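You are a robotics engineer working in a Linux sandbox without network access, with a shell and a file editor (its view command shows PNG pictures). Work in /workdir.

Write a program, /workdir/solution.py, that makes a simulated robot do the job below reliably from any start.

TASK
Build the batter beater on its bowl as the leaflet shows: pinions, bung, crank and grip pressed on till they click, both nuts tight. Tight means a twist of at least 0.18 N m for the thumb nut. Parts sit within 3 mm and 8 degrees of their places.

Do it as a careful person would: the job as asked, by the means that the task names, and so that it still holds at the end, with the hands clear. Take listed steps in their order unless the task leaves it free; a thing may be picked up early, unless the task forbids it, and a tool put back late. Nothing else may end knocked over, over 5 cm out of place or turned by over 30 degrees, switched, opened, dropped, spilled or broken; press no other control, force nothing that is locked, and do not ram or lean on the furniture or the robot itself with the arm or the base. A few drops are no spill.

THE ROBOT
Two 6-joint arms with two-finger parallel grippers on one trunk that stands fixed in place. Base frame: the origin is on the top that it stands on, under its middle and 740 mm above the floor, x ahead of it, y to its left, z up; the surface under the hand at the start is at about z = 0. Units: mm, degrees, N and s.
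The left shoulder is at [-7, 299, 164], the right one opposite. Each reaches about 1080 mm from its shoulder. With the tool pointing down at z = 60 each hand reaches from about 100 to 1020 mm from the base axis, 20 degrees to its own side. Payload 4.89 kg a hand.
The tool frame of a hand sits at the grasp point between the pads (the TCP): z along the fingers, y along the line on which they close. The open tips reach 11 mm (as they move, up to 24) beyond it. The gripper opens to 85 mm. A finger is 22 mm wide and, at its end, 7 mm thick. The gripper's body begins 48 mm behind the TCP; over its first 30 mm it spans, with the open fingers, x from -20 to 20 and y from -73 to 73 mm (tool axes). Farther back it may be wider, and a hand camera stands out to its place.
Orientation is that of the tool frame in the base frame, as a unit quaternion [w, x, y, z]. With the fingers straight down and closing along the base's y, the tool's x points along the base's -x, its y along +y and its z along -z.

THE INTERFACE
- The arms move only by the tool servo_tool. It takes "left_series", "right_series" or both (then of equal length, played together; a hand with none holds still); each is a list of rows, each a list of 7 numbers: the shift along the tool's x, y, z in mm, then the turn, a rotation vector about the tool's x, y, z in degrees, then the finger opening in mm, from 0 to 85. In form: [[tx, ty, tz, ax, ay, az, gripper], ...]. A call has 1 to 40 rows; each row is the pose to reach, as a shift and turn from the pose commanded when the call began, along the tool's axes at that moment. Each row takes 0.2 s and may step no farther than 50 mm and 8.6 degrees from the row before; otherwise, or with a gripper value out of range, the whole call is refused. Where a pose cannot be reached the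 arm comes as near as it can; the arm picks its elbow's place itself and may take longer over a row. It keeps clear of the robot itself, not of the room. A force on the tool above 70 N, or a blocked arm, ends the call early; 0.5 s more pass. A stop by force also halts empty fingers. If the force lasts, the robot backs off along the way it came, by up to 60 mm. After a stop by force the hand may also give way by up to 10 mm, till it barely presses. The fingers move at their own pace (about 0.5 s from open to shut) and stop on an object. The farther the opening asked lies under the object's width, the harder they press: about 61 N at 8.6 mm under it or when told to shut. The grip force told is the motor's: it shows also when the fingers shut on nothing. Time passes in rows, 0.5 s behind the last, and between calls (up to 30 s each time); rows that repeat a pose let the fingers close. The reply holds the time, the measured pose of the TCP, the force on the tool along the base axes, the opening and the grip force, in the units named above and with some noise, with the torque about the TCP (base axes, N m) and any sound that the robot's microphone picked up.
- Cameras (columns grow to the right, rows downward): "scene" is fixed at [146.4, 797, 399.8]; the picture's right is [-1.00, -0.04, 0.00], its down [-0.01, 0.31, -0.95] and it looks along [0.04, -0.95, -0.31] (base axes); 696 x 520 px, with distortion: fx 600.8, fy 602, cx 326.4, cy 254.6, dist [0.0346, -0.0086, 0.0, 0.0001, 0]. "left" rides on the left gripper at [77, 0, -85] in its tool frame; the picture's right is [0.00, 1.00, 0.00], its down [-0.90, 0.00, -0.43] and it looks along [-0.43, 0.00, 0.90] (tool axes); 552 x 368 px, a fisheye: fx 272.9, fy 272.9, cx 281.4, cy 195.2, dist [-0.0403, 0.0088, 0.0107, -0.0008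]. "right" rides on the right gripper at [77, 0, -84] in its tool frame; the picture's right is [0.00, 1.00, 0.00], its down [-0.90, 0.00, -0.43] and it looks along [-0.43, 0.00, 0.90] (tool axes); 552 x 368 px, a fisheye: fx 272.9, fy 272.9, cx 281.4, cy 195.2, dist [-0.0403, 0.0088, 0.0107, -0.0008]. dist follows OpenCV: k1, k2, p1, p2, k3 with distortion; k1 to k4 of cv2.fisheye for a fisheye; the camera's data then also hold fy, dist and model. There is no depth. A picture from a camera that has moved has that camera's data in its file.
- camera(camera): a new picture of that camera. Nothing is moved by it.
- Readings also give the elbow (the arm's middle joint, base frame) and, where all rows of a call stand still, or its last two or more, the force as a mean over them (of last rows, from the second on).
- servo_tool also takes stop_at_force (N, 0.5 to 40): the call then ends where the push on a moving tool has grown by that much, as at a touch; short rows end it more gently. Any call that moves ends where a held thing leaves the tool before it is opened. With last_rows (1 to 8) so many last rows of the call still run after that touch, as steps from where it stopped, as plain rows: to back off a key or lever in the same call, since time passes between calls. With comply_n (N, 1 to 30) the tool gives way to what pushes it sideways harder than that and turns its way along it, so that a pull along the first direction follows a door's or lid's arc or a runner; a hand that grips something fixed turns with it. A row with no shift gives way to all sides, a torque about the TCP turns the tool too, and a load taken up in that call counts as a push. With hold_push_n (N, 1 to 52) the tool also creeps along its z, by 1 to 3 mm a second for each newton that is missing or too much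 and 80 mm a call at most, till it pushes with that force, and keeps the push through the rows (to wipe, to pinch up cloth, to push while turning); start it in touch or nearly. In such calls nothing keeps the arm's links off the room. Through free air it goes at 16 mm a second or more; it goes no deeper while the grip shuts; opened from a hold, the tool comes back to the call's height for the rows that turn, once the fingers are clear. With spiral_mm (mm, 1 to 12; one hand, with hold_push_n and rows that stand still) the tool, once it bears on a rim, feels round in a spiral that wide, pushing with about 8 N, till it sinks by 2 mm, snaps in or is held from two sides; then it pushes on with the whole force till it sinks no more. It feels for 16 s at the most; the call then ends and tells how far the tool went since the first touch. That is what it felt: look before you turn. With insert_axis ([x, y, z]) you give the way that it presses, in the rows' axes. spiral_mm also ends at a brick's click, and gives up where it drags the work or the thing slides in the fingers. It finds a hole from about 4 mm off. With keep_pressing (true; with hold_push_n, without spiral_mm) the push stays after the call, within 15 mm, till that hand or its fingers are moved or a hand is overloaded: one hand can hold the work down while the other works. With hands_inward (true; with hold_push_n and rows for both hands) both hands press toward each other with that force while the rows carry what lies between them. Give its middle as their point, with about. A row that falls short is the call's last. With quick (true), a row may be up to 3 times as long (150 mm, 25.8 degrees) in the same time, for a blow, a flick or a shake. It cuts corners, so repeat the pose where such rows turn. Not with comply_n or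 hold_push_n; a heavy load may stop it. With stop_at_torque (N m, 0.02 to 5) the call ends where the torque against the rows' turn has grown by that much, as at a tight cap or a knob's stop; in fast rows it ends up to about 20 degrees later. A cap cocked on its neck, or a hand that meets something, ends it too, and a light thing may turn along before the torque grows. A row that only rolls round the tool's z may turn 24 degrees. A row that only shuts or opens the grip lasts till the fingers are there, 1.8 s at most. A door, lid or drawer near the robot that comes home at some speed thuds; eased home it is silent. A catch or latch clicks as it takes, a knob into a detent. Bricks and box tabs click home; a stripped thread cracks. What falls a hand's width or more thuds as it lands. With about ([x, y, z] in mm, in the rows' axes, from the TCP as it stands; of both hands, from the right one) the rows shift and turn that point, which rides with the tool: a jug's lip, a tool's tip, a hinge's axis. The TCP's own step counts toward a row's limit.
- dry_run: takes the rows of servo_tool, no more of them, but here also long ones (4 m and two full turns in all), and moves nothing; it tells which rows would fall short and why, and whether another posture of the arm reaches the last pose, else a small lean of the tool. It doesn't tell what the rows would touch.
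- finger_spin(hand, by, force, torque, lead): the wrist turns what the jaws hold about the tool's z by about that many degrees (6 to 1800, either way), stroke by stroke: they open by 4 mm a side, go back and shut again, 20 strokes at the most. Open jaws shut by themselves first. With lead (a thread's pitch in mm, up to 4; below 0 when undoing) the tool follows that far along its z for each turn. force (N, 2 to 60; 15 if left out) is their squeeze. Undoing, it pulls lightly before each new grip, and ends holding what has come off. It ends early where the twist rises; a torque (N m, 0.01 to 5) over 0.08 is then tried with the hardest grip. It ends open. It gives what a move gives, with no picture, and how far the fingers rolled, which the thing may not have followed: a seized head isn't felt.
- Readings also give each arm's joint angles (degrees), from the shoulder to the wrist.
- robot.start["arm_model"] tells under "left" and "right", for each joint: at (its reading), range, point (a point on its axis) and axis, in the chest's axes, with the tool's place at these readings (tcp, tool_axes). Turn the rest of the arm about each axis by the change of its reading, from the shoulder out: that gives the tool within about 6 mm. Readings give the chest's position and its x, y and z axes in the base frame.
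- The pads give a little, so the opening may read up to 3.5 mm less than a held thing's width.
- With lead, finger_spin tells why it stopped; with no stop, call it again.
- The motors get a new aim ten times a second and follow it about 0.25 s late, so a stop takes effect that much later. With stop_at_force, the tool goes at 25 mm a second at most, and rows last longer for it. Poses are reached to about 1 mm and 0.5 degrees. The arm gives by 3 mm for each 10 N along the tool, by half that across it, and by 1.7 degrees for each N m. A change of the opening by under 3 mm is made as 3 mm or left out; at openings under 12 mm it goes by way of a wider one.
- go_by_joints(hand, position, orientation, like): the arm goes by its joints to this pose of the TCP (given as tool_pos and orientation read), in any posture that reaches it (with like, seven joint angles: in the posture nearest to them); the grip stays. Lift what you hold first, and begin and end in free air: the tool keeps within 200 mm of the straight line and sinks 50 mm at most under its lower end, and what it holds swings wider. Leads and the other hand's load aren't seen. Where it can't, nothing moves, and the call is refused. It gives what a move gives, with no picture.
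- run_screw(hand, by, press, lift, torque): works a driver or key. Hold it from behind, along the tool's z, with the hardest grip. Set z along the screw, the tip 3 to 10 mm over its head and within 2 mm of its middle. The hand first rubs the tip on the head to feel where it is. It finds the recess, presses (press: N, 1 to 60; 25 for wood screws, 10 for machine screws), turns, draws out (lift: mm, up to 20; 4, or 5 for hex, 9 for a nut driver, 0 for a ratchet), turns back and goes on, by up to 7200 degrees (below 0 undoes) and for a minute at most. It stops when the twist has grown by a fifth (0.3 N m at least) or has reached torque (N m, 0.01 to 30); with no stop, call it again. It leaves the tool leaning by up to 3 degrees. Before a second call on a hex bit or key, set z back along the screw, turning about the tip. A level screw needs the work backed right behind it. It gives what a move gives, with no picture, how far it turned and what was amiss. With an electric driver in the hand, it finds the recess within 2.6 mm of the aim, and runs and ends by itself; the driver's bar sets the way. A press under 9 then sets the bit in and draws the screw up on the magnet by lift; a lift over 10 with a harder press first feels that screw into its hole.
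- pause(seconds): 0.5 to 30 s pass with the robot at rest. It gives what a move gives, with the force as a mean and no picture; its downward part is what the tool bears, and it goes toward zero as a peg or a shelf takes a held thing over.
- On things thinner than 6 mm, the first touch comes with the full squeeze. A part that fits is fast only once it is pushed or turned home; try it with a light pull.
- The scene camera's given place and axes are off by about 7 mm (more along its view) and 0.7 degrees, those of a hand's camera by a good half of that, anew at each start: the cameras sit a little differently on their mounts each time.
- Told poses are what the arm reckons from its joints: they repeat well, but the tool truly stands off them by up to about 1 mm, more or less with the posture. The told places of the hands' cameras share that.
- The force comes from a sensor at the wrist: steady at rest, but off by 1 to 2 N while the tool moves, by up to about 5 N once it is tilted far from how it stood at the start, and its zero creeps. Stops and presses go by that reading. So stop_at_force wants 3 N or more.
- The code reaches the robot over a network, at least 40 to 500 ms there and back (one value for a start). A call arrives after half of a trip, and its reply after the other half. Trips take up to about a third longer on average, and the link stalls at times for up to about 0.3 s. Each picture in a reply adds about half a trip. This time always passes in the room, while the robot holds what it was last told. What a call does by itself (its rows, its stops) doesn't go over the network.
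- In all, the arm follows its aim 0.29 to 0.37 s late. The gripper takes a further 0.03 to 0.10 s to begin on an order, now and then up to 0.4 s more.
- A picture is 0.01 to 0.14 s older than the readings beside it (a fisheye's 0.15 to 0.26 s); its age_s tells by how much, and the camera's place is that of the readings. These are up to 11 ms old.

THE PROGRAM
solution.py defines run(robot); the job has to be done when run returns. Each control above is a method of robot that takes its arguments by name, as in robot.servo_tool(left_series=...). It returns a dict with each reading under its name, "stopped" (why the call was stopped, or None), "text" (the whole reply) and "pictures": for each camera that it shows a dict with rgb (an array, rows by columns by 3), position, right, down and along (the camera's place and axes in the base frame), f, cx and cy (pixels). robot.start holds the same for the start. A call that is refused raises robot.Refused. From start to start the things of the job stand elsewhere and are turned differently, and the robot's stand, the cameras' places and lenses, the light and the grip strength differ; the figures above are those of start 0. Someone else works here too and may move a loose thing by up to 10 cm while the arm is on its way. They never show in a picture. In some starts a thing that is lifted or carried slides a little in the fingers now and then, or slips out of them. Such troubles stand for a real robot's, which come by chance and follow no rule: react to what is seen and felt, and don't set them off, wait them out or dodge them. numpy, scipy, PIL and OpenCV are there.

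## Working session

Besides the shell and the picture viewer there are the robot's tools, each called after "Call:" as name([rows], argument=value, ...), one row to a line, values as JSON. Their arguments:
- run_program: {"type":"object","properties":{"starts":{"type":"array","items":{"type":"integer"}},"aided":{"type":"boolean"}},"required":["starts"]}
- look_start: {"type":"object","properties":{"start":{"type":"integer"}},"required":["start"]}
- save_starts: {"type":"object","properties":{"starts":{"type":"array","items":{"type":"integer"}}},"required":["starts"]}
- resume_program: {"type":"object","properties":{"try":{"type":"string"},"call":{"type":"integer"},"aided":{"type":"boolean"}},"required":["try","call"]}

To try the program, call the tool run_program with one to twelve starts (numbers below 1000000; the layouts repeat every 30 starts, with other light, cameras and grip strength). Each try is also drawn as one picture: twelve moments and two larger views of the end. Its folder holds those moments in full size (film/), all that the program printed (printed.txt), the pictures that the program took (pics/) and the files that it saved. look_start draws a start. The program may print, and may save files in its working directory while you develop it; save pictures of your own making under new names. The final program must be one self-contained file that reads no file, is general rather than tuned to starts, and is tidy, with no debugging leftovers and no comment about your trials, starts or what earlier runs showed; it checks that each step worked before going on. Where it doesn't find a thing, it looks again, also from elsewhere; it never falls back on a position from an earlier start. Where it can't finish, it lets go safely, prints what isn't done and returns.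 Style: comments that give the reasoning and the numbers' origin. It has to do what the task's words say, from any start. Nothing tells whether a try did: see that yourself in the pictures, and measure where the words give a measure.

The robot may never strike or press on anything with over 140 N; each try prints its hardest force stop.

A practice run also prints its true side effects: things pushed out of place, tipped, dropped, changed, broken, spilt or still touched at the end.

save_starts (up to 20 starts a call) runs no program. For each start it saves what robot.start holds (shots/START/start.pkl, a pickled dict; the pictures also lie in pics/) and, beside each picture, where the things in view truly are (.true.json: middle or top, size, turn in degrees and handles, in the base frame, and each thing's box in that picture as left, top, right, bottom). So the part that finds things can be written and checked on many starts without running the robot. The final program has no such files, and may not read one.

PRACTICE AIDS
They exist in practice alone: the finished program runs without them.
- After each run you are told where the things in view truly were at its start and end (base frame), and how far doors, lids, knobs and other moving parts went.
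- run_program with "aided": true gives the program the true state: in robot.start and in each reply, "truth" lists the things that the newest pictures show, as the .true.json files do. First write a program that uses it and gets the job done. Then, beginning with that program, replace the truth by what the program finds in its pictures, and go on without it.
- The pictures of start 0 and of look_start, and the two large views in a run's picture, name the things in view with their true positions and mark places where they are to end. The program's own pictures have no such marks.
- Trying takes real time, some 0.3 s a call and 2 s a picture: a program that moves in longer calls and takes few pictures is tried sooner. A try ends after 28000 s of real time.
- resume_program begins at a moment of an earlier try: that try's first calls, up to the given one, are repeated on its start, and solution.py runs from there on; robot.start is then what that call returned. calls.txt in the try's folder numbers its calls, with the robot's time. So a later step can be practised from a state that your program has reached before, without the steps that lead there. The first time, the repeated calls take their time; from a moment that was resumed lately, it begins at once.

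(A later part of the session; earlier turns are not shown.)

```bash
cd /workdir && sed -n 262,575p sol/task.py
```

```text
        """List the parts that are still to go on, looking round xy from three places. If none of the wanted kind
        stands there, it is looked for on its side or its head."""
        views = [self.look_at(hand, np.add(xy, offset), 215, opening=60) for offset in ((55, 15), (-45, 15), (0, -40))]
        kinds = {step.shape for step in self.to_do if (step in ON_BOWL) == (self.base is BOWL)}
        seen = [(score, shape, pose) for shape in kinds for score, pose in self.sightings(find, shape, views, xy, 190)]
        # Where two finds overlap, the likelier one stands; the grip is wood on wood and looks a little like anything.
        self.loose = []
        for _, shape, pose in sorted(seen, key=lambda item: (item[1] is GRIP, -item[0])):
            room = sum(step.shape is shape for step in self.to_do) - sum(kind is shape for kind, _ in self.loose)
            if room and self.is_free(shape, pose):
                self.loose.append((shape, pose))
        if wanted in self.fell and all(kind is not wanted for kind, _ in self.loose):
            seen = sorted(self.sightings(find_fallen, wanted, views, xy, 150), key=lambda item: -item[0])
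            self.loose += [(wanted, pose) for _, pose in seen if self.is_free(wanted, pose)][:1]

    def inspect(self, hand, shape, pose):
        """The pose of a part that may have fallen, if it is there. From afar its stances look much alike, and so do
        the board and the top under it; from near by and from three sides they don't."""
        (x, y, z), views = shape.middle(pose), []
        for turn in (0.65, 1.5, 2.35):
            ways = [(tool_frame([x, y, z + over, hand.yaw * turn, 0, 0]),) for over in (85, 130, 175)]
            way = self.choose_way(hand, ways, 85, least=2)
            if way:
                views.append(hand.look(*self.route(hand, hand.pose_of(way[0])), opening=85))
        if not views:
            return pose
        # On its head a part shows all the edges that it shows on its foot, and more, so it wins a near tie.
        seen = [(score * weight, place) for search, weight in ((find, 0.92), (find_fallen, 1))
                for score, place in self.sightings(search, shape, views, (x, y), 30) if self.is_free(shape, place)]
        if seen:
            return max(seen, key=lambda item: item[0])[1]
        self.missed += [(shape, pose)] * 2
        return None

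    def locate(self, hand, shape):
        """Take such a part off the list of the loose ones; if there is none, its board and the top are searched."""
        board = np.array(LEFT_BOARD if shape in (WHISK, DECK, BRIDGE) else RIGHT_BOARD)
        farther = [board + (40, 0), MIDDLE, board * (1.8, 0.6), board * (1.6, 1.4), board * (1, -1)]
        for xy in [None, self.fell.get(shape, board), *farther]:
            if xy is not None:
                self.survey(hand, xy, shape)
            for pose in [pose for kind, pose in self.loose if kind is shape]:
                self.loose = [item for item in self.loose if item[1] is not pose]
                if shape in self.fell and (tilt_of(pose) or (shape.falls and not shape.tall)):
                    pose = self.inspect(hand, shape, pose)
                if pose is not None:
                    return pose
            if xy is not None:
                self.fell.setdefault(shape, board)
        raise Trouble(f'no {shape.name} was found')

    def model(self):
        return joined(self.base, [(WHISK_HUB if shape is WHISK else shape, pose) for shape, pose in self.built])

    def parts_on(self):
        return [(shape, self.work @ pose) for shape, pose in self.built]

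    def refit_work(self, hand, view, pose):
        """Take the pose of the work from this picture, if it shows it near the given one."""
        model, others, pose = self.model(), hand.loads(), upright(pose, DECK_HEIGHT * (self.base is DECK))
        for _ in range(2):
            # A fit alone would take a rim's inner edge for its outer one, so places up to 6 mm round are tried first.
            pose = likeliest(model, (pose @ rigid(*sunflower(i, 0.8)) for i in range(60)), [view], others)
            pose = fit(model, pose, [view], (2, 2, 0, 0, 0, 1), 3.5, others)
            pose = likeliest(model, (pose @ rigid(yaw=yaw) for yaw in np.arange(-15, 16, 1.5)), [view], others)
        pose = fit(model, pose, [view], (1, 1, 0.5, 0.1, 0.1, 1), 2.5, others)
        if likeness(model, pose, [view], others) < WORK_SEEN:
            return False
        # The bowl looks the same when turned half round; it keeps the yaw that is nearer to the last.
        yaw = 0 if self.work is None else yaw_of(self.work)
        self.work = pose @ rigid(yaw=180 * (self.base is BOWL and abs(wrap(yaw_of(pose) - yaw)) > 90))
        return True

    def search_work(self, hand, view, xy):
        """Take the pose of the work from this picture, if it shows it anywhere round xy."""
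        bottom = DECK_HEIGHT * (self.base is DECK) + self.base.bottom
        seen = find(self.model(), [view], [bottom], around(rigid(*xy), 150), hand.loads(), 2)
        return any(self.refit_work(hand, view, pose) for _, pose in seen)

    def find_work(self, hand):
        """Search for the bowl, with what is on it, from high over the middle and then from either side."""
        for offset in ((0, 0), (0, 70), (0, -70), (70, 0)):
            xy = np.add(MIDDLE, offset)
            if self.search_work(hand, self.look_at(hand, xy, self.top() + 70 + hand.hang()), xy):
                return
        raise Trouble('the bowl was not found')

    def see_work(self, hand, view, tolerance=4):
        """Bring the pose of the work up to date. False if it has moved, so that the hand isn't where it should be."""
        before = self.work
        if not (self.refit_work(hand, view, before) or self.search_work(hand, view, before[:2, 3])):
            self.find_work(hand)
            return False
        return apart(before, self.work) < tolerance and abs(wrap(yaw_of(before) - yaw_of(self.work))) < tolerance

    def whisk_lean(self, hand, view, socket):
        """How far a whisk's tip stands from the axis of its socket, in the frame of the work."""
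        pose = self.work @ rigid(*socket, DECK_HEIGHT * (self.base is BOWL))
        face = [(*(1.6 * heading(a)), WHISK_TIP.top) for a in range(0, 360, 30)]

        def merit(tip):
            # The shoulder below has much the same outline, but only the tip is plain grey within it.
            colours = view.sample(view.project(apply(tip, face))[None])
            return likeness(WHISK_TIP, tip, [view], hand.loads()) - 2 * colours.std() / (colours.mean() + 10)

        tip = max((pose @ rigid(*sunflower(i, 0.33)) for i in range(350)), key=merit)
        return (np.linalg.inv(pose) @ fit(WHISK_TIP, tip, [view], (0.5, 0.5, 0, 0, 0, 0), 1.5, hand.loads()))[:2, 3]

    def whisk_leans(self, hand, step):
        """The leans of both whisks, seen with the hand over the middle as it holds the deck."""
        for _ in range(4):
            over = [*self.work[:2, 3], 190, yaw_of(self.work) + step.yaw, 0, 0]
            view = hand.look(*self.route(hand, over), opening=step.width + 16)
            if self.see_work(hand, view, 10):
                return [self.whisk_lean(hand, view, xy) for xy in SOCKETS]
        raise Setback('the work did not stand still')

    def turned_part(self, hand, view, shape, span, slack):
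        """The pose on the work of a built part that may have turned on its shaft by up to span degrees."""
        pose, others = self.work @ next(pose for kind, pose in self.built if kind is shape), hand.loads()
        pose = likeliest(shape, (pose @ rigid(yaw=yaw) for yaw in np.arange(-span, span, 1.5)), [view], others)
        return np.linalg.inv(self.work) @ fit(shape, pose, [view], slack, others=others)

    # ---- taking a part

    def grasp_frame(self, step, pose, yaw, pitch):
        """The tool frame that has the fingertips round the part, at the allowed yaw nearest to the given one."""
        if step.shape.period:
            yaw += wrap(yaw_of(pose) + step.yaw - yaw, step.shape.period)
        return tool_frame([*pose[:2, 3], pose[2, 3] + step.tips, yaw, pitch, 0]) @ rigid(z=-FINGER_TIP)

    def obstacles(self):
        return [*self.loose, (WHOLE_BOWL, upright(self.work, 0)), (self.model(), self.work), *self.parts_on()]

    def choose_way(self, hand, ways, opening, load=(), least=-2):
        """Of these (tool frame, ...) the one that clears the neighbours best and that the arm reaches, if any."""
        things = self.obstacles()
        rooms = [clearance(way[0], opening, things, load) for way in ways]
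        for room, way in sorted(zip(rooms, ways), key=lambda item: -item[0]):
            goal = hand.pose_of(way[0])
            if room > least and all(np.abs(goal - other).max() > 4 for other in self.barred):
                route = self.route(hand, goal)
                if all(hand.wrist_room(pose, things) > 0 for pose in hand.path(route, 40, 15)) and hand.reaches(*route):
                    return way
        return None

    def reach_down(self, hand, goal):
        if not hand.move(goal + [0, 0, 60, 0, 0, 0], goal, step=5, rest=SETTLE, stop_at_force=5):
            self.barred.append(goal)
            raise Setback('the fingers met something on their way down')

    def shut_on(self, hand, step, pose, goal):
        centring = [goal] * 3 if np.linalg.norm(goal[:3] - hand.pose[:3]) > 0.8 else []
        hand.move(*centring, 0)
        if abs(hand.gap - step.width) > 3:
            gap = hand.gap
            hand.let_go()
            self.missed.append((step.shape, pose))
            raise Setback(f'the jaws shut to {gap:.1f} mm on the {step.shape.name}')
        hand.load, hand.held, hand.origin = step, np.linalg.inv(hand.frame) @ pose, pose

    def take(self, hand, step, pose):
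        """Take a standing part from above; the hand leans a little only where the other arm's foot is in the way.
        False if the part stands where it can't be taken so."""
        shape, level = step.shape, pose[2, 3]
        angles = [(hand.yaw * turn, pitch) for pitch in (0, 5, -5, 10, -10) for turn in (1, 1.5, 2, 0.65, 2.35)]
        ways = [(self.grasp_frame(step, pose, *both), *both) for both in angles]
        for opening, least in ((step.width + 16, 1), (step.width + 8, -2)):  # less wide where a neighbour is close
            way = self.choose_way(hand, ways, opening, least=least)
            if way:
                break
        else:
            return False

        def goal(over):
            return hand.pose_of(raised(self.grasp_frame(step, pose, *way[1:]), over))

        views = [hand.look(*self.route(hand, goal(70)), opening=opening)]
        # The hand shades the part now, so less likeness has to do.
        seen = find(shape, views, [level + shape.bottom], around(pose, 7), count=3, least=0.6 * shape.least)
        if not seen:
            self.missed.append((shape, pose))
            raise Setback(f'the {shape.name} was no longer there')
        pose = seen[0][1]
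        self.reach_down(hand, goal(0))
        # Seen from two heights, the part's height comes out as well, and so its place along the fingers' width.
        views.append(hand.view())
        if shape is WHISK:
            pose = fit_leaning(pose, views, step.tips, 1)
        else:
            pose = fit(shape, pose, views, (1, 1, 1, 0.2, 0.2, 3 * bool(shape.period)), 3.5)
        if likeness(shape, pose, views[1:]) < 0.5 * shape.least:
            self.barred.append(hand.aim.copy())  # a neighbour may hide it from this side
            raise Setback(f'the {shape.name} was not between the fingers')
        # Of the part's like turns, the one is kept that puts the hand at step.yaw over the work.
        extra = goal(0)[3] - step.yaw - yaw_of(pose)
        pose, middle = pose @ rigid(yaw=extra - (wrap(extra, shape.period) if shape.period else 0)), hand.held[1, 3]
        self.shut_on(hand, step, pose, goal(0))
        hand.origin = upright(pose, level)
        if shape is WHISK:  # the jaws have changed its lean, while its foot stayed in the stand
            hand.held = np.linalg.inv(hand.frame) @ fit_leaning(hand.origin, [hand.view()], 0, 0.1)
            self.stands.append(hand.origin[:3, 3])
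        # The jaws right it between their faces, and centre it as they did the last part.
        hand.held = twist([0, 0, 0, -math.degrees(hand.held[1, 2]), 0, 0]) @ hand.held
        hand.held[1, 3] = np.clip(middle, -1, 1)
        hand.to_height(hand.aim[2] + 25, step=10)
        return True

    def plan_rescue(self, hand, step, pose, must_tip=False):
        """How to take a stray part and where to set it down: its pose, the grip, its width, and its new pose."""
        shape, tilt = step.shape, tilt_of(pose)
        grips = [grip for grip in rescue_grips(step, tilt) if not (must_tip and grip[2] == tilt)]
        poses = [pose @ rigid(yaw=yaw) for yaw in range(0, 360, 360 if tilt % 180 else int(shape.period or 30))]
        for least, (grip, width, release) in itertools.product((2, -2), grips):
            pick = self.choose_way(hand, [(pose @ grip, pose) for pose in poses], width + 10, least=least)
            if pick is None:
                continue
            spots = self.stands if shape is WHISK and not release else BARE
            stance = shape.centred(shape.stance(release))
            sites = [rigid(*spot, yaw) @ stance for spot in spots for yaw in range(0, 360, 30)]
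            load = apply(np.linalg.inv(grip), shape.points[::5])
            for site in sorted(sites, key=lambda site: abs(hand.pose_of(site @ grip)[3] - hand.yaw) // 45):
                # A part that is only moved has to be left so that it can then be tipped.
                if self.choose_way(hand, [(site @ grip,)], width + 8, load, least) and (
                        not tilt or release != tilt or self.plan_rescue(hand, step, site, must_tip=True)):
                    return pick[1], grip, width, site
        return None

    def rescue(self, hand, step, pose):
        """Set a stray part down where it can be taken as usual, or at least nearer to that."""
        shapes = tilt_of(pose) and step.shape.lying.values() or [step.shape]
        plan = self.plan_rescue(hand, step, pose)
        if plan is None:
            raise Setback(f'the hand found no way to the {step.shape.name}')
        pose, grip, width, place = plan
        views = [hand.look(*self.route(hand, hand.pose_of(raised(pose @ grip, 70))), opening=width + 10)]
        fits = [(shape, fit_fallen(shape, pose, views, 5)) for shape in shapes]
        shape, pose = max(fits, key=lambda item: likeness(*item, views))
        if least_likeness(shape, pose, views) < 0.12:
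            self.missed.append((step.shape, pose))
            raise Setback(f'the {shape.name} was no longer there')
        self.reach_down(hand, hand.pose_of(pose @ grip))
        views.append(hand.view())
        pose = fit_fallen(shape, pose, views)
        goal = hand.pose_of(pose @ grip)
        if step.shape is WHISK:  # two degrees of slope put its foot beside the stand's hole
            pose = fit_propped(shape, pose, views)
        self.shut_on(hand, replace(step, shape=shape, width=width), pose, goal)
        hand.to_height(self.top() + 25 + hand.hang(), step=20)
        self.fell[step.shape] = place[:2, 3]
        self.set_down(hand, place)

    def fetch(self, hand, step):
        """Find the part and take it. After anything unforeseen, all loose parts are looked for anew."""
        for _ in range(4):
            pose = self.locate(hand, step.shape)
            try:
                if not tilt_of(pose) and self.take(hand, step, pose):
                    return
                self.rescue(hand, step, pose)
            except Setback:
                self.loose = []
                hand.to_height(hand.aim[2] + 45, step=15)
                raise
        raise Setback(f'the {step.shape.name} did not stay on its foot')

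    def refit_load(self, hand, view):
        """Bring the pose of the part in the jaws up to date. It may slide along the fingers, and seldom across them
        or round. One picture hardly tells these moves apart, so each freer one has to match it clearly better."""
        shape, start = hand.load.shape, view.tool @ hand.held
        pads = view.tool @ rigid(z=FINGER_TIP - 4)
        turn = 1.5 * bool(shape.period)

        def best(acrosses, downs, swings, slack, handicap):
            poses = [pads @ twist([across, 0, down, 0, swing, 0]) @ np.linalg.inv(pads) @ start
                     for across in acrosses for down in downs for swing in swings]
            pose = fit(shape, likeliest(shape, poses, [view]), [view], slack, about=pads)
            return likeness(shape, pose, [view]) - handicap, pose

        _, pose = max(best([0], [0], [0], (0, 0.3, 0.4, 0, 0, turn), 0),
                      best([0], np.arange(-8, shape.top - hand.load.tips), [0], (0, 0.3, 1, 0, 0, turn), 0.03),
                      best(range(-9, 10, 3), range(0, 13, 3), range(-15, 16, 3), (1.5, 0.3, 1.5, 0.5, 2, turn), 0.27),
                      key=lambda option: option[0])
        hand.held = np.linalg.inv(view.tool) @ pose

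    # ---- putting it on

    def tool_for(self, hand, place, z):
        """The hand's pose that has its part at this place and height on the work."""
        return hand.pose_of(self.work @ raised(place, z) @ np.linalg.inv(hand.held))

    def height_of_load(self, hand):
        return (np.linalg.inv(self.work) @ hand.frame @ hand.held)[2, 3]

    def target(self, hand, view, step):
        """The part's place on the work, and its place for entering: they differ where the peg has play."""
        place = entry = rigid(*step.place)
        if step.shape is BUSH:
            entry = rigid(*self.whisk_lean(hand, view, step.place)) @ place
        elif step.shape is PINION:
            # It meshes with the drive gear as that stands: 18 teeth against 10.
            gear = self.turned_part(hand, view, GEAR, 10, (0.3, 0.3, 0.3, 0, 0, 2))
            meshing = rigid(yaw=-1.8 * wrap(yaw_of(gear), GEAR.period))
            place = entry = rigid(*self.whisk_lean(hand, view, step.place)) @ place @ meshing
        elif step.shape is GRIP:
            crank = self.turned_part(hand, view, CRANK, 30, (0.3, 0.3, 0.7, 1.5, 1.5, 2))
            place = entry = rigid(*apply(crank, [*CRANK_PIN, CRANK.top])[:2])
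        return place, entry

    def approach(self, hand, step):
        """Bring the part to 5 mm over its entry. Gives what target gives."""
        for _ in range(4):
            over = self.top() + 25 - step.shape.bottom - self.work[2, 3]
            view = hand.look(*self.route(hand, self.tool_for(hand, rigid(*step.place), over)))
```

```bash
cd /workdir && cat sol/vision.py
```

```text
# ---------------------------------------------------------------- seeing

FINGER_TIP = 24.0  # how far the tips reach beyond the TCP when they are no more than 25 mm apart


def faint(colours):
    """Slope (levels per pixel) under which an edge counts for little: that of the boards' grain, 4 % of the light."""
    return 0.04 * (colours.mean(-1) + 30)


def tip_reach(gap):
    """The tips draw back on an arc as they open, to 11 mm at 85 mm."""
    return float(np.interp(gap, [25, 38, 45, 60, 85], [FINGER_TIP, 22.2, 21.2, 18.5, 11]))


class View:
    """A picture of a hand's fisheye camera. `mount` is shared by all its pictures: true pose = told pose @ mount."""

    def __init__(self, picture, mount, tool, gap):
        self.picture, self.mount, self.tool, self.gap = picture, mount, tool, gap
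        self.rgb = cv2.GaussianBlur(picture['rgb'].astype(np.float32), (0, 0), 0.6)
        u, _, v = np.linalg.svd(np.stack([picture[axis] for axis in ('right', 'down', 'along')], 1))
        self.told = np.eye(4)
        self.told[:3, :3], self.told[:3, 3] = u @ v, picture['position']

    @property
    def frame(self):
        return self.told @ self.mount

    def project(self, points, frame=None):
        """Pixels of points in the base frame, by the model of cv2.fisheye."""
        frame = self.frame if frame is None else frame
        x, y, z = np.moveaxis((points - frame[:3, 3]) @ frame[:3, :3], -1, 0)
        off_axis = np.hypot(x, y)
        angle = np.arctan2(off_axis, z)
        scale = angle * np.polyval([*self.picture['dist'][::-1], 1], angle ** 2) / np.maximum(off_axis, 1e-9)
        return np.stack([self.picture['cx'] + self.picture['f'] * x * scale,
                         self.picture['cy'] + self.picture['fy'] * y * scale], -1)

    def sample(self, pixels):
        """Colours at an array of rows by columns by (u, v)."""
        return cv2.remap(self.rgb, pixels.astype(np.float32), None, cv2.INTER_CUBIC, borderMode=cv2.BORDER_REPLICATE)

    def shows(self, points):
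        """Which points are inside the picture's bright circle and not behind the gripper."""
        u, v = np.moveaxis(self.project(points), -1, 0)
        rows, columns = self.rgb.shape[:2]
        shown = (u > 4) & (u < columns - 5) & (v > 4) & (v < rows - 5)
        shown &= np.hypot(u - self.picture['cx'], v - self.picture['cy']) < 0.97 * self.picture['f']
        back = np.linalg.inv(self.tool)
        eye, local = apply(back, self.frame[:3, 3]), apply(back, points)
        for x in (11.5, 0, -11.5):  # front, middle and back of the 22 mm wide fingers
            at = eye + (local - eye) * np.clip((eye[0] - x) / np.maximum(eye[0] - local[..., :1], 1e-6), 0, 1)
            behind_tip = tip_reach(self.gap) + 1 - at[..., 2]
            outward = np.abs(at[..., 1]) - self.gap / 2
            thick = np.interp(behind_tip, [0, 20, 21, 37, 38], [9, 9, 16, 16, 70])  # finger, knuckle, linkage
            finger, body = (outward > -1) & (outward < thick), at[..., 2] < -40
            shown &= ~((at[..., 0] < 11.6) & (behind_tip > 0) & (finger | body))
        return shown

    def edges(self, shape, pose, others=()):
        """The shape's edges in this picture: points in its frame, their pixels and unit normals there."""
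        eye = self.frame[:3, 3]
        local, directions = shape.edges(apply(np.linalg.inv(pose), eye))
        points = apply(pose, local)
        shown = self.shows(points)
        for other, place in others:
            back = np.linalg.inv(place)
            shown &= ~other.hides(apply(back, points), apply(back, eye), 0.5)
        pixels = self.project(points[shown])
        along = self.project(apply(pose, local[shown] + directions[shown])) - pixels
        along /= np.linalg.norm(along, axis=1, keepdims=True) + 1e-9
        return local[shown], pixels, along[:, ::-1] * [1, -1]

    def nearest_edges(self, pixels, normals, reach):
        """How far along each normal the best colour edge within reach (pixels) lies, and a weight for it."""
        steps = np.arange(-reach - 1, reach + 1.01, 0.5)
        line = pixels[:, None] + steps[:, None] * normals[:, None]
        aside = (normals[:, ::-1] * [1, -1])[:, None]
        profile = sum(self.sample(line + k * aside) for k in (-0.8, 0, 0.8)) / 3
        slope, steps = np.linalg.norm(profile[:, 2:] - profile[:, :-2], axis=2), steps[1:-1]
        before, middle, after = slope[:, :-2], slope[:, 1:-1], slope[:, 2:]
        merit = ((middle >= before) & (middle >= after)) * np.sqrt(middle) * np.exp(-(steps[1:-1] / reach) ** 2)
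        best = np.arange(len(pixels)), merit.argmax(1)
        between = 0.5 * (before[best] - after[best]) / np.minimum(before[best] - 2 * middle[best] + after[best], -1e-6)
        weight = (merit[best] > 0) * middle[best] ** 2 / (middle[best] ** 2 + (1.5 * faint(profile.mean(1))) ** 2)
        return steps[1:-1][best[1]] + 0.5 * np.clip(between, -1, 1), weight

    def agreement(self, pixels, normals):
        """Per edge point: near 1 where the picture has an edge that runs the same way, about 0 by chance."""
        aside = normals[:, ::-1] * [1, -1]
        cross = pixels[:, None] + 0.5 * np.stack([normals, -normals, aside, -aside], 1)
        a, b, c, d = np.moveaxis(self.sample(cross), 1, 0)
        across, along = ((a - b) ** 2).sum(1), ((c - d) ** 2).sum(1)
        return (across - along) / (across + along + faint((a + b) / 2) ** 2)


def likeness(shape, pose, views, others=()):
    """Mean agreement of the shape's edges with the pictures; a handful of points alone can't make it high."""
    total, count = 0.0, 10
    for view in views:
        _, pixels, normals = view.edges(shape, pose, others)
        if len(pixels):
            total, count = total + view.agreement(pixels, normals).sum(), count + len(pixels)
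    return total / count


def likeliest(shape, poses, views, others=()):
    return max(poses, key=lambda pose: likeness(shape, pose, views, others))


def least_likeness(shape, pose, views, others=()):
    """The likeness of those edges that run the way in which it is least. A board's side matches only one way."""
    ways = np.array([heading(angle) for angle in range(0, 180, 15)])
    total, count = 0.0, 10
    for view in views:
        _, pixels, normals = view.edges(shape, pose, others)
        if len(pixels):
            weights = (normals @ ways.T) ** 4
            total, count = total + view.agreement(pixels, normals) @ weights, count + weights.sum(0)
    return np.min(total / count)


def fit(shape, pose, views, slack, reach=2.5, others=(), about=None, mount_slack=(0,) * 6):
    """The pose at which the shape's edges lie best on those in the pictures.

    slack is the error to expect in the given pose (mm along the axes of the frame `about`, by default its own, then
    degrees about them; 0 holds a value), reach the error in pixels. With mount_slack, the error to expect in the
    camera's told place, its mount is fitted too, and changed in place.
    """
    about = pose if about is None else about
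    within = np.linalg.inv(about) @ pose
    prior = np.array([*slack, *mount_slack], float)
    free = np.flatnonzero(prior)
    values = np.r_[np.zeros(6), untwist(views[0].mount)]
    for window in [w for w in (12, 8, 5, 3.5) if w <= reach] + [min(reach, 2.5), 1.5, 1.5, 1.0]:
        found = []
        for view in views:
            local, pixels, normals = view.edges(shape, about @ twist(values[:6]) @ within, others)
            if len(pixels):
                offsets, weights = view.nearest_edges(pixels, normals, window)
                found.append((view, local, pixels + offsets[:, None] * normals, normals, weights))
        if not found:
            break

        def misses(v):
            place, mount = about @ twist(v[:6]) @ within, twist(v[6:])
            return np.concatenate([((view.project(apply(place, local), view.told @ mount) - seen) * normals).sum(1)
                                   for view, local, seen, normals, _ in found])

        miss = misses(values)
        slopes = np.stack([(misses(values + 0.01 * np.eye(12)[i]) - miss) / 0.01 for i in free], 1)
        strength, step = np.concatenate([item[4] for item in found]), np.zeros(len(free))
        for _ in range(5):
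            # Cauchy weights shut out edges of other things; a pixel's error is taken as 0.5, as neighbours err alike.
            weight = strength / (1 + ((miss + slopes @ step) / (0.3 * window)) ** 2) / 0.5 ** 2
            step = -np.linalg.solve(slopes.T @ (weight[:, None] * slopes) + np.diag(prior[free] ** -2),
                                    slopes.T @ (weight * miss) + values[free] / prior[free] ** 2)
        values[free] += step
        if any(mount_slack):
            views[0].mount[:] = twist(values[6:])
    return about @ twist(values[:6]) @ within


def level_edges(views, z, xs, ys):
    """The edges of the level plane at z as complex numbers of twice their angle, so that dark on light and light
    on dark add up. Only what truly lies at this height falls on the same place in pictures from different sides."""
    plane = np.stack([*np.meshgrid(xs, ys), np.full((len(ys), len(xs)), z)], -1)
    total, count = 0, 0
    for view in views:
        flat, shown = view.sample(view.project(plane)), view.shows(plane)
        dy, dx = np.gradient(flat, axis=(0, 1))
        xx, yy, xy = (dx * dx).sum(2), (dy * dy).sum(2), (dx * dy).sum(2)
        total, count = total + shown * (xx - yy + 2j * xy) / (xx + yy + faint(flat) ** 2), count + shown
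    return (total / np.maximum(count, 1)).astype(np.complex64)


def turns(shape):
    """Yaws through the shape's period, so close that its farthest point moves by 3 mm (172 = 3 mm x 180 / pi)."""
    return np.linspace(0, shape.period, max(1, round(shape.period * shape.radius / 172)), endpoint=False)


def stencil(cells, directions, size):
    """Spectrum of a pattern of edges, whose places and directions are complex numbers."""
    pattern = np.zeros(size, np.complex64)
    np.add.at(pattern, (np.rint(cells.imag).astype(int), np.rint(cells.real).astype(int)), (1j * directions) ** 2)
    return fft.fft2(pattern).conj()


def best_matches(spectrum_at, yaws, area, pad, count):
    """(match, x, y, yaw) at the peaks within the area (x0, x1, y0, y1). spectrum_at(xs, ys, size) gives a function
    of the yaw, which gives the spectrum of the match on that grid."""
    xs, ys = (np.arange(math.floor(low) - pad, high + pad) for low, high in (area[:2], area[2:]))
    size = [fft.next_fast_len(len(v)) for v in (ys, xs)]
    spectrum, best, best_yaw = spectrum_at(xs, ys, size), np.full(size, -np.inf), np.zeros(size)
    for yaw in yaws:
        match = fft.ifft2(spectrum(yaw)).real
        best_yaw[match > best] = yaw
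        best = np.maximum(best, match)
    best, peaks = best[pad:len(ys) - pad, pad:len(xs) - pad].copy(), []
    for _ in range(count):
        row, column = np.unravel_index(best.argmax(), best.shape)
        if best[row, column] > 0:
            peaks.append((best[row, column], xs[pad + column], ys[pad + row], best_yaw[pad + row, pad + column]))
        cv2.circle(best, (int(column), int(row)), 3, 0.0, -1)
    return peaks


def candidates(shape, views, z, area, count):
    """Upright poses at height z where the edges of the shape's faces match best."""
    points, directions = shape.points[:, :2] @ [1, 1j], shape.directions[:, :2] @ [1, 1j]

    def spectrum_at(xs, ys, size):
        faces = [(shape.points[:, 2] == face, fft.fft2(level_edges(views, z + face, xs, ys), size))
                 for face in shape.faces]
        return lambda yaw: sum(seen * stencil(*complex(*heading(yaw)) * np.array([points[on], directions[on]]), size)
                               for on, seen in faces)

    peaks = best_matches(spectrum_at, turns(shape), area, math.ceil(shape.radius) + 2, count)
    return [rigid(x, y, z, yaw) for _, x, y, yaw in peaks]


def cast(eye, points, z):
    """Where the points fall on the level plane at z, seen from the eye; as complex numbers."""
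    return (eye + (points - eye) * (z - eye[2]) / (points[:, 2:] - eye[2]))[:, :2] @ [1, 1j]


def fallen_candidates(shape, view, stance, area, count):
    """Where the shape's outline in this stance, turned any way, matches best. The outline changes with the side that
    it is seen from, so the area is searched in tiles of 60 mm."""
    middle = apply(stance, shape.points).mean(0)
    stance, eye, peaks = rigid(*-middle[:2]) @ stance, view.frame[:3, 3], []
    span = np.linalg.norm(apply(stance, shape.points) - [0, 0, middle[2]], axis=1).max()
    yaws = np.linspace(0, 360, 1 if tilt_of(stance) == 180 else max(18, round(1.5 * span)), endpoint=False)
    for x, y in itertools.product(np.arange(area[0] + 30, area[1] + 29, 60), np.arange(area[2] + 30, area[3] + 29, 60)):
        def outline(yaw, size):
            pose = rigid(x, y, 0, yaw) @ stance
            local, directions = shape.edges(apply(np.linalg.inv(pose), eye))
            cells, ahead = (cast(eye, apply(pose, points), middle[2]) for points in (local, local + directions))
            return stencil(cells - complex(x, y), ahead - cells, size) / (np.abs(ahead - cells) ** 2).sum()

        def spectrum_at(xs, ys, size):
            seen = fft.fft2(level_edges([view], middle[2], xs, ys), size)
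            return lambda yaw: seen * outline(yaw, size)

        peaks += best_matches(spectrum_at, yaws, around(rigid(x, y), 30), math.ceil(1.5 * span) + 2, 3)
    return [rigid(x, y, 0, yaw) @ stance for _, x, y, yaw in sorted(peaks, reverse=True)[:count]]


def has_colour(shape, pose, views):
    """Whether the shape's broad faces have its colour in one of the pictures (in another they may glare)."""
    broad = shape.solids[shape.solids[:, 2] > 0.7 * shape.solids[:, 2].max()]
    points = apply(pose, [(x + 0.75 * r * c, y + 0.75 * r * s, top) for x, y, r, _, top in broad
                          for c, s in map(heading, range(0, 360, 30))])
    (hue_low, hue_high), *ranges = shape.colour
    for view in views:
        colours = view.sample(view.project(points)[None])[0][view.shows(points)]
        if len(colours):
            hue, *rest = cv2.cvtColor(np.clip(np.median(colours, 0)[None, None] / 255, 0, 1), cv2.COLOR_RGB2HSV)[0, 0]
            if (hue - hue_low) % 360 <= hue_high - hue_low and all(a <= v <= b for v, (a, b) in zip(rest, ranges)):
                return True
    return False


def distinct(shape, views, poses, others, least):
    """(likeness, pose) of the poses that are like enough and of the right colour; the best first, each place once."""
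    found = sorted(((likeness(shape, pose, views, others), pose) for pose in poses), key=lambda item: -item[0])
    found = [(score, pose) for score, pose in found if score > least and has_colour(shape, pose, views)]
    return [(score, pose) for i, (score, pose) in enumerate(found)
            if all(overlap(shape, pose, shape, better) < 0 for _, better in found[:i])]


def find(shape, views, heights, area, others=(), count=8, least=None):
    """Wherever the shape is seen upright with its bottom at one of the heights."""
    poses = []
    for z in heights:
        for pose in candidates(shape, views, z - shape.bottom, area, count):
            if shape.period and shape.radius > 70:  # a rim alone doesn't tell the turn
                pose = likeliest(shape, (pose @ rigid(yaw=yaw) for yaw in turns(shape)), views, others)
            poses.append(fit(shape, pose, views, (1.5, 1.5, 0, 0, 0, 3 * bool(shape.period)), 3.5, others))
    return distinct(shape, views, poses, others, least or shape.least)


def fit_leaning(pose, views, pivot, slack, others=()):
    """A whisk leans by up to 5 degrees in its hole. The upright pose has to be about right at the pivot's height."""
    leans = (twist([0, 0, pivot, *sunflower(i, 0.5), 0]) @ rigid(z=-pivot) for i in range(100))
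    pose = likeliest(WHISK, (pose @ lean for lean in leans), views, others)
    return fit(WHISK, pose, views, (slack, slack, slack, 1, 1, 0), 3.5, others, pose @ rigid(z=pivot))


def fit_fallen(shape, pose, views, reach=3.5, others=()):
    """Fit a part that keeps its stance on the ground."""
    return fit(shape, pose, views, (2, 2, 0, 0, 0, 6), reach, others, about=rigid(*shape.middle(pose)))


def fit_propped(shape, pose, views, others=()):
    """A fallen whisk is so long that one end often lies on a board and the other beside it, at a slope of its own."""
    tip = pose @ rigid(z=shape.top)
    starts = [tip @ tipped(more) @ rigid(z=-shape.top) for more in (-8, -4, 0, 4, 8)]
    poses = [fit(shape, p, views, (2, 2, 3, 0, 2, 5), 3.5, others, tip @ tipped(-tilt_of(pose))) for p in starts]
    return likeliest(shape, poses, views, others)


def find_fallen(shape, views, heights, area, others=(), count=16):
    """Wherever the shape is seen on its side or its head, on one of the heights."""
    found = []
    for tilt in shape.falls:
        model = shape.lying.get(tilt, shape)
        poses = [fit_fallen(model, pose, views, 3.5, others) for z, view in itertools.product(heights, views)
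                 for pose in fallen_candidates(model, view, rigid(z=z) @ shape.stance(tilt), area, count)]
        if shape is WHISK:
            roughly = distinct(model, views, poses, others, 0.18)[:4]
            poses = [fit_propped(model, pose, views, others) for _, pose in roughly]
        poses = [pose for pose in poses if least_likeness(model, pose, views, others) > 0.15]
        # Rims that are seen edge on show poorly, so the likeness is lower than that of a standing part.
        found += distinct(model, views, poses, others, 0.3)
    return sorted(found, key=lambda item: -item[0])


def overlap(shape, pose, other, place):
    """Above zero if two parts are too near for both to be there. Side by side, their drums' axes are 14 mm apart."""
    own, others = (apply(p, np.c_[s.solids[:, :2], s.solids[:, 3:].mean(1)])[:, :2]
                   for s, p in ((shape, pose), (other, place)))
    return 12 - np.linalg.norm(own[:, None] - others, axis=2).min()


def around(pose, reach):
    """The square area that reaches so far to each side of the pose."""
    x, y = pose[:2, 3]
    return x - reach, x + reach, y - reach, y + reach
```

```bash
cd /workdir && cat sol/shapes.py; cat mk.sh; cat p.sh; cat dev/log.py; cat dev/ed.py
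```

```text
# ---------------------------------------------------------------- shapes of the parts

def circle(x, y, r):
    """Points and directions round a circle, about 1.5 mm apart."""
    a = np.linspace(0, 2 * np.pi, int(np.clip(4 * r, 16, 120)), endpoint=False)
    return np.stack([x + r * np.cos(a), y + r * np.sin(a)], 1), np.stack([-np.sin(a), np.cos(a)], 1)


def strokes(pairs, spacing=1.5):
    """Points and directions along straight lines, given by their ends."""
    points, directions = [], []
    for a, b in np.asarray(pairs, float):
        length = np.linalg.norm(b - a)
        count = max(1, round(length / spacing))
        points += [a + (b - a) * (i + 0.5) / count for i in range(count)]
        directions += [(b - a) / length] * count
    return np.array(points), np.array(directions)


def oblong(half_length, r):
    """The lines round a bar along x with half-round ends."""
    ends = [circle(x, 0, r) for x in (half_length, -half_length)]
    ends = [tuple(part[np.abs(points[:, 0]) > half_length] for part in (points, along)) for points, along in ends]
    return ends + [strokes([[(-half_length, y), (half_length, y)] for y in (r, -r)])]


def teeth(count, first, root, tip, root_width, tip_width):
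    """Outline of a gear whose teeth taper straight from root to tip; one points at the angle `first`."""
    corners = np.array([[root, -root_width / 2], [tip, -tip_width / 2], [tip, tip_width / 2], [root, root_width / 2]])
    ring = np.vstack([corners @ rigid(yaw=first + 360 * i / count)[:2, :2].T for i in range(count)])
    return strokes(list(zip(ring, np.roll(ring, -1, 0))))


def cage(first):
    """A whisk's six wires, the first of them at this angle round the z axis."""
    profile = [(5.5, 66), (13.7, 53), (20.3, 43), (22.5, 34), (20.4, 26), (12.3, 19.3), (4, 18.2)]  # radius, height
    wires = [[(*(r * heading(angle)), z) for r, z in profile] for angle in range(first, 360, 60)]
    return strokes([pair for wire in wires for pair in zip(wire, wire[1:])], 4)


WIRE = 0.8  # radius of the whisks' wires


@dataclass(eq=False)
class Shape:
    """A rigid thing in its own frame: upright drums and bores (x, y, radius, bottom, top), and other level edges."""
    name: str
    drums: list
    bores: list = field(default_factory=list)
    lines: list = field(default_factory=list)  # ((points, directions), height)
    cores: list = field(default_factory=list)  # drums that fill the other outlines: they hide, but show no edge
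    period: float = 0.0  # degrees after which it looks the same again; 0 if it is round
    faces: tuple = ()  # heights of the level edges by which it is searched for; its top, if none are given
    colour: tuple = ((-180, 180), (0, 1), (0, 1))  # ranges of hue (degrees), saturation and brightness
    least: float = 0.5  # likeness from which it counts as seen
    falls: tuple = ()  # how else it can lie, as tilts about its y axis
    wires: tuple = (np.zeros((0, 3)),) * 2  # points and directions along wires
    lying: dict = field(default_factory=dict)  # for such a tilt, the shape to look for, if that is another

    def __post_init__(self):
        rims = [(circle(x, y, r), z) for x, y, r, *ends in self.drums + self.bores for z in ends] + self.lines
        self.points = np.vstack([np.c_[p, np.full(len(p), z)] for (p, _), z in rims])
        self.directions = np.vstack([np.c_[d, np.zeros(len(d))] for (_, d), _ in rims])
        self.solids = np.array(self.drums + self.cores, float)
        self.bottom, self.top = self.solids[:, 3].min(), max(self.solids[:, 4].max(), self.points[:, 2].max())
        self.radius = float(np.hypot(self.points[:, 0], self.points[:, 1]).max())
        self.faces = self.faces or (self.top,)
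        self.tall = self.top > 40

    def lowest(self, pose):
        """The height of its lowest point in this pose."""
        return apply(pose, [*self.points, *self.wires[0], (0, 0, self.bottom)])[:, 2].min()

    def stance(self, tilt):
        """Its pose on the ground at z = 0, tipped by so much."""
        return rigid(z=-self.lowest(tipped(tilt))) @ tipped(tilt)

    def centred(self, pose):
        """The pose, shifted level till the shape's middle is on the z axis."""
        return rigid(*-self.middle(pose)[:2]) @ pose

    def middle(self, pose):
        return apply(pose, (self.points.min(0) + self.points.max(0)) / 2)

    def edges(self, eye):
        """Points and directions of the edges that show from `eye`, with the flanks of the drums."""
        middles, along = self.wires
        aside = np.cross(along, eye - middles)
        aside *= WIRE / np.linalg.norm(aside, axis=1, keepdims=True)
        points, directions = [self.points, middles + aside, middles - aside], [self.directions, along, along]
        for x, y, r, low, high in self.drums:
            away = math.hypot(eye[0] - x, eye[1] - y)
            heights = np.arange(low + 1.5, high - 1, 2.0)
            if away > 2 * r and len(heights):
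                toward, aside = math.atan2(eye[1] - y, eye[0] - x), math.acos(r / away)
                for a in (toward - aside, toward + aside):
                    points.append([(x + r * math.cos(a), y + r * math.sin(a), z) for z in heights])
                    directions.append([(0, 0, 1)] * len(heights))
        points, directions = np.vstack(points), np.vstack(directions)
        shown = ~self.hides(points, eye, -0.15)
        return points[shown], directions[shown]

    def hides(self, points, eye, margin):
        """Which of the points lie behind this shape, grown by margin, for the eye (all in its frame)."""
        start, axes = points[:, :2] @ [1, 1j], self.solids[:, :2] @ [1, 1j]
        level, rise = complex(*eye[:2]) - start + 1e-9, eye[2] - points[:, 2] + 1e-9
        along = (axes - start[:, None]) / level[:, None]  # real part: where on its way to the eye a ray passes an axis
        ray, solid = np.nonzero(np.abs(along.imag) < (self.solids[:, 2] + margin) / np.abs(level)[:, None])
        _, _, radius, low, high = self.solids[solid].T
        first, last = np.sort(np.clip((np.stack([low + 0.02, high - 0.02]) - points[ray, 2]) / rise[ray], 0, 1), 0)
        passes = along[ray, solid]
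        hit = (last > first) & (np.abs((np.clip(passes.real, first, last) - passes) * level[ray]) < radius + margin)
        ray, low, high = ray[hit], low[hit], high[hit]
        ends, blocked = start[ray] + np.stack([first[hit], last[hit]]) * level[ray], np.ones(len(ray), bool)
        for x, y, r, bottom, top in self.bores:
            blocked &= (high <= bottom) | (low >= top) | (np.abs(ends - complex(x, y)).max(0) >= r - margin)
        return np.bincount(ray[blocked], minlength=len(points)) > 0


def round_part(name, steps, bore=None, **more):
    """A turned part from its (radius, bottom, top) steps."""
    bores = [(0, 0, bore, min(s[1] for s in steps), max(s[2] for s in steps))] if bore else []
    return Shape(name, [(0, 0, *step) for step in steps], bores, **more)


def joined(base, parts):
    """One shape from base and the (shape, pose) parts on it. Teeth only hide, since a gear may have turned."""
    drums, bores, lines, cores = list(base.drums), list(base.bores), list(base.lines), list(base.cores)
    for shape, pose in parts:
        for own, new in ((shape.drums, drums), (shape.bores, bores), (shape.cores, cores)):
            new += [(*apply(pose, [x, y, 0])[:2], r, low + pose[2, 3], high + pose[2, 3]) for x, y, r, low, high in own]
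        if shape in (GEAR, PINION):
            cores.append((*pose[:2, 3], np.abs(shape.points[:, :2]).max(), pose[2, 3], pose[2, 3] + shape.faces[0]))
        else:
            turn = pose[:2, :2].T
            lines += [((points @ turn + pose[:2, 3], directions @ turn), z + pose[2, 3])
                      for (points, directions), z in shape.lines]
    return replace(base, drums=drums, bores=bores, lines=lines, cores=cores)


# Wide enough for a colour cast, the hand's shadow and some glare; they only tell apart parts of like outline.
TEAL, YELLOW = ((140, 215), (0.15, 1), (0, 1)), ((32, 70), (0.3, 1), (0, 1))
RED, ORANGE, BROWN = ((-30, 12), (0.2, 1), (0, 1)), ((12, 34), (0.45, 1), (0, 1)), ((12, 36), (0.25, 1), (0, 1))
METAL, BLACK = ((-180, 180), (0, 0.4), (0.2, 1)), ((-180, 180), (0, 0.45), (0, 0.65))

SOCKETS = [(0, 34), (0, -34)]  # the whisks' axes, in the bowl and the deck
STUDS = [(46, 0), (-46, 0)]  # the deck's threaded studs
FILLER = (-40, -33)  # the deck's hole for the bung
CRANK_PIN = (0, -48.3)  # the crank's pin for the grip
BOARD = 10.0  # top of the two boards that the kit lies on

# Sizes in mm, measured on the parts. Each frame is turned as the leaflet's view from above shows the part; its
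# origin is under the part's axis, but the deck's is on its top face.
BOWL = Shape('bowl', [(x, y, 7.5, 6, 20) for x, y in SOCKETS], [(x, y, 3.3, 6, 20) for x, y in SOCKETS],
             lines=[(circle(0, 0, 70.5), 88), (circle(0, 0, 67.6), 88)], cores=[(0, 0, 1, 0, 6)],
             period=180, faces=(88,), least=0.4)
WHISK = round_part('whisk', [(6.4, 66, 80), (3.9, 80, 97.5), (2.9, 97.5, 107.8)], lines=[(circle(0, 0, 4.3), 19)],
                   cores=[(0, 0, 2.5, 0, 18)], faces=(19, 66, 80, 97.5, 107.8), colour=BLACK, least=0.4,
                   falls=(105, 107))
# A fallen whisk rests on two of its wires or on one, so it is known where they all are; its foot shows, too.
WHISK.lying = {tilt: replace(WHISK, drums=WHISK.drums + [(0, 0, 2.9, 0, 16.5)], wires=cage(first))
               for tilt, first in ((105, 30), (107, 0))}
WHISK_HUB = round_part('whisk hub', [(4.3, 18.5, 19)])  # where the wires meet: it stays put when the whisk leans
# In the deck's frame, and only its top face, since its flanks mirror.
WHISK_TIP = Shape('whisk tip', [], lines=[(circle(0, 0, 2.6), 18.8)], cores=[(0, 0, 2.6, 17.8, 18.8)])
DECK = Shape('deck', [(0, 0, 73, -5.3, 0), (0, 0, 6, 0, 21)] + [(x, y, 3, 0, 43) for x, y in STUDS],
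             lines=[(circle(x, y, 8), 0) for x, y in SOCKETS] + [(circle(*FILLER, 9), 0)],
             cores=[(0, 0, 1, -13.3, -5.3)], period=360, faces=(0,), colour=TEAL)
BUSH = round_part('bush', [(7, 0, 5.7), (9.8, 5.7, 14.1)], 4.8, colour=YELLOW, falls=(90, 180))
BUNG = round_part('bung', [(8.3, 0, 7.6), (12, 7.6, 16.5)], lines=[(circle(0, 0, 10.45), 18.3)],
                  cores=[(0, 0, 10.45, 16.5, 18.3)], colour=ORANGE, falls=(90, 180))
WASHER = round_part('washer', [(10.8, 0, 9.2)], 6.7, colour=METAL, falls=(90,))
GEAR = Shape('drive gear', [(0, 0, 10, 10, 16.5), (0, 0, 6, 16.5, 43), (0, 0, 4.75, 43, 56)],
             lines=[(teeth(18, 90, 18.8, 24, 4.2, 1.6), 10)], cores=[(0, 0, 21, 0, 10)], period=20, faces=(10,),
             colour=METAL, least=0.33, falls=(113,))
# Seen edge on, the outline of its teeth would match any straight line.
GEAR.lying = {113: replace(GEAR, lines=[], bores=[(0, 0, 6.3, 0, 9)], cores=[(0, 0, 22, 0, 10)])}
PINION = Shape('pinion', [], [(0, 0, 3.25, 0, 10.2)], lines=[(teeth(10, 0, 9.25, 13.6, 2.1, 1), 10.2)],
               cores=[(0, 0, 11, 0, 10.2)], period=36, colour=YELLOW, least=0.3)
POST = round_part('post', [(7.9, 0, 27.3)], 3.6, colour=BLACK, falls=(90,))
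BRIDGE = Shape('bridge', [], [(x, y, 3.3, 0, 9) for x, y in STUDS] + [(0, 0, 6.2, 0, 9)],
               lines=[(line, z) for z in (0, 9) for line in oblong(46, 13)],
               cores=[(x, 0, 13, 0, 9) for x in np.linspace(-46, 46, 24)], period=180, colour=TEAL)
NUT = round_part('thumb nut', [(8, 0, 5), (12.65, 5, 14)], 3.3, colour=RED, falls=(90, 180))
CRANK = Shape('crank', [(0, 0, 9.8, 0, 14), (*CRANK_PIN, 9, 0, 9), (*CRANK_PIN, 2.8, 9, 23.8)], [(0, 0, 4.8, 0, 14)],
              lines=[(strokes([[(x, -9), (x, -41)] for x in (6.75, -6.75)]), z) for z in (2, 9)],
              cores=[(0, y, 6.75, 2, 9) for y in np.linspace(-14, -42, 10)], period=360, faces=(9, 14), colour=BLACK,
              falls=(90, -90))
GRIP = Shape('grip', [(0, 0, 9.7, 0, 15.4)], lines=[(circle(0, 0, r), z) for r, z in ((11.6, 29), (7, 33.3))],
             cores=[(0, 0, *step) for step in ((9.5, 15.4, 19), (10.2, 19, 23), (11.2, 23, 29), (7, 29, 33.3))],
             faces=(0, 29), colour=BROWN, least=0.4, falls=(86,))
#!/bin/sh
cd /workdir; cat sol/head.py sol/motion.py sol/shapes.py sol/vision.py sol/task.py dev/log.py $1 > solution.py; python -m py_compile solution.py && python -m pyflakes solution.py 2>/dev/null; true
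#!/bin/bash
# run a python snippet from stdin with the dev helpers loaded
cd /workdir/dev && (echo "from r import *"; cat) > /workdir/dev/_s.py && python _s.py


# ---- development only
import pickle as _pickle, traceback as _tb, builtins as _b
_LOG = open('log.txt', 'w', buffering=1)
def _log(*a): _b.print(*a, file=_LOG)
def print(*a): _b.print(f"[{_STATE['t']:.0f}s #{_STATE['n']} p{_STATE['pics']}]", *a); _log('PRINT', *a)
def _six(T): return np.round(np.r_[T[:3, 3], Rotation.from_matrix(T[:3, :3]).as_euler('xyz', degrees=True)], 2).tolist()
_move = Arm.move
def _logged(self, *way, **kw):
    ok = _move(self, *way, **kw)
    way = [w for w in way if not np.isscalar(w)]
    goal = np.r_[way[-1][:6], [np.nan]*(6-len(way[-1]))] if way else np.full(6, np.nan)
    err = [round(float(e), 1) for e in self.pose-goal if e == e]
    opts = {k: round(v, 2) for k, v in kw.items() if k not in ('step', 'turn', 'rest')}
    _log(f"  {self.hand[0]} {_STATE['t']:.0f}s #{_STATE['n']}", np.round(self.pose, 1).tolist(), 'err', err, 'F', self.force.tolist(), 'Mz', self.moment[2], 'gap', self.gap, _STATE['gf'].get(self.hand), opts or '', _STATE['extra'] or '', 'STOP' if self.stopped else '')
    return ok
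Arm.move = _logged
_STATE = dict(t=0, n=0, pics=0, gf={}, extra=None, truth=None, tool={}, gap={}, job=None)
class _Spy:
    def __init__(self, robot): self._r = robot
    def __getattr__(self, name):
        f = getattr(self._r, name)
        if name not in ('servo_tool', 'camera', 'dry_run', 'pause', 'finger_spin', 'go_by_joints'): return f
        def call(**kw):
            rep = f(**kw); _STATE['n'] += 1
            if 'time_s' in rep: _STATE['t'] = rep['time_s']
            if name == 'dry_run': _log('  dry', rep['text'].split('(row')[-1][:70])
            if 'left_gripper_force' in rep and name != 'camera':
                for h in ('left', 'right'):
                    _STATE['gf'][h] = rep[h+'_gripper_force']; _STATE['tool'][h] = rep[h+'_tool_pos'], rep[h+'_orientation']; _STATE['gap'][h] = rep[h+'_finger_gap']
                skip = ('text', 'pictures', 'truth', 'chest axes', 'chest position', 'stopped', 'head pan, tilt')
                _STATE['extra'] = {k[:16 if v != '' else 200]: ('force' if isinstance(v, str) and 'changed by as much' in v else str(v)[:80]) for k, v in rep.items() if k not in skip and not k.startswith(('left_', 'right_', 'time')) and 'allow a turn' not in k}
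            if name == "camera" and kw["camera"] != "scene":
                h = kw['camera']; d = dict(rep['pictures'][h]); t = rep.get('truth')
                _STATE['truth'] = d['truth'] = (t['things'] if isinstance(t, dict) else t) or []
                d['tool'] = _STATE['tool'].get(h); d['gap'] = _STATE['gap'].get(h); d['hand'] = h; d['call'] = _STATE['n']
                j = _STATE['job']
                if j:
                    H = getattr(j, h); d['mount'] = H.mount.copy(); d['work'] = j.work; d['held'] = H.held if H.load else None; d['load'] = H.load and H.load.shape.name
                    d['built'] = [(s.name, p) for s, p in j.built]; d['base'] = j.base.name; d['todo'] = len(j.to_do); d['mounts'] = j.left.mount.copy(), j.right.mount.copy()
                d['png'] = cv2.imencode('.png', d.pop('rgb'))[1]
                _pickle.dump(d, open(f"p{_STATE['pics']:03d}.pkl", 'wb')); _log(f"  pic p{_STATE['pics']:03d} #{_STATE['n']}"); _STATE['pics'] += 1
            return rep
        return call
def _wrap(cls, name, before=None, after=None):
    f = getattr(cls, name)
    def g(self, *a, **k):
        if before: _log(before(self, *a, **k))
        r = f(self, *a, **k)
        if after: _log(after(self, r, *a, **k))
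        return r
    setattr(cls, name, g)
_like = likeness
def likeness(shape, pose, views, others=()):
    _STATE['like'] = r = _like(shape, pose, views, others); return r
_find = find
def find(*a, **k):
    r = _find(*a, **k); _STATE['found'] = [round(float(x[0]), 2) for x in r]; return r
def _tr(name): return [(t['centre'], t['yaw'], t['tilt']) for t in _STATE['truth'] or [] if name in t['name']]
_init = Job.__init__
def _ji(self, robot): _init(self, robot); _STATE['job'] = self
Job.__init__ = _ji
_wrap(Job, 'put_on', lambda s, h, st: f'==== {st.shape.name} {st.place} t={_STATE["t"]:.0f} #{_STATE["n"]}')
for _n in ('rescue', 'take', 'approach', 'press', 'run_down', 'make_room', 'find_work', 'wring', 'set_down', 'search_work', 'square_deck'): _wrap(Job, _n, lambda *a, _n=_n, **k: f'-- {_n}')
_wrap(Job, 'insert', lambda *a: '-- insert', lambda s, r, h, st, *a: f'* inserted {st.shape.name} height {s.height_of_load(h):.1f} seat {st.seat}')
_wrap(Job, 'calibrate', None, lambda s, r, h, d: f'* calibrated {_six(h.mount)} deck {r is not None and _six(r)} {_tr("deck")}')
_wrap(Job, 'survey', None, lambda s, r, *a: '* survey ' + ' | '.join(f'{k.name} {np.round(p[:3,3],1).tolist()} {yaw_of(p):.0f} t{tilt_of(p)}' for k, p in s.loose))
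_wrap(Job, 'inspect', lambda s, h, sh, p: f'-- inspect {sh.name} p{_STATE["pics"]} {np.round(sh.middle(p)).tolist()} t{tilt_of(p)}', lambda s, r, h, sh, p: f'* inspected p{_STATE["pics"]} ' + (f'{np.round(sh.middle(r)).tolist()} t{tilt_of(r)}' if r is not None else 'None') + f' {_tr(sh.name)}')
_wrap(Job, 'refit_work', None, lambda s, r, *a: f'* work {r} {s.work is not None and _six(s.work)} like {_STATE["like"]:.2f} {_tr("deck" if s.base is DECK else "bowl")}')
_wrap(Job, 'refit_load', None, lambda s, r, h, v: f'* held {_six(np.diag([1., -1, -1, 1]) @ h.held)} like {_like(h.load.shape, v.tool @ h.held, [v]):.2f}')
_wrap(Job, 'whisk_lean', None, lambda s, r, *a: f'* peg {np.round(r, 2)}')
_wrap(Job, 'turned_part', None, lambda s, r, *a: f'* turned {_six(r)}')
_wrap(Job, 'wring', None, lambda s, r, *a: f'* wrung {r}')
_wrap(Job, 'choose_way', None, lambda s, r, h, w, *a, **k: f'* grasp {np.round(h.pose_of(r[0])[3:5], 1)} at {np.round(r[0][:3, 3])}' if r else '  no way')
_wrap(Job, 'check_seat', None, lambda s, r, h, st, pl: f'* seat {st.shape.name} {_six(r)} like {_STATE["like"]:.2f} {_tr(st.shape.name.split()[-1])}')
_wrap(Job, 'line_up', None, lambda s, r, h, pl, z: f'  lined {np.round(pl[:2, 3], 2)} miss {np.round((np.linalg.inv(s.work) @ h.frame @ h.held)[:2, 3] - pl[:2, 3], 2)} z {z:.1f}')
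_run = run
def run(robot):
    try: _run(_Spy(robot))
    except Exception: _log(_tb.format_exc()); _b.print(_tb.format_exc()[-600:])
"""tiny edit helper: f = F('sol/task.py'); f.rep(old, new); f.between(a, b, new); f.save()"""
class F:
    def __init__(self, p): self.p = '/workdir/' + p; self.s = open(self.p).read()
    def rep(self, old, new, cnt=1):
        assert self.s.count(old) == cnt, (self.s.count(old), old)
        self.s = self.s.replace(old, new); return self
    def between(self, a, b, new):
        i = self.s.index(a); j = self.s.index(b, i); self.s = self.s[:i] + new + self.s[j:]; return self
    def save(self): open(self.p, 'w').write(self.s)
```

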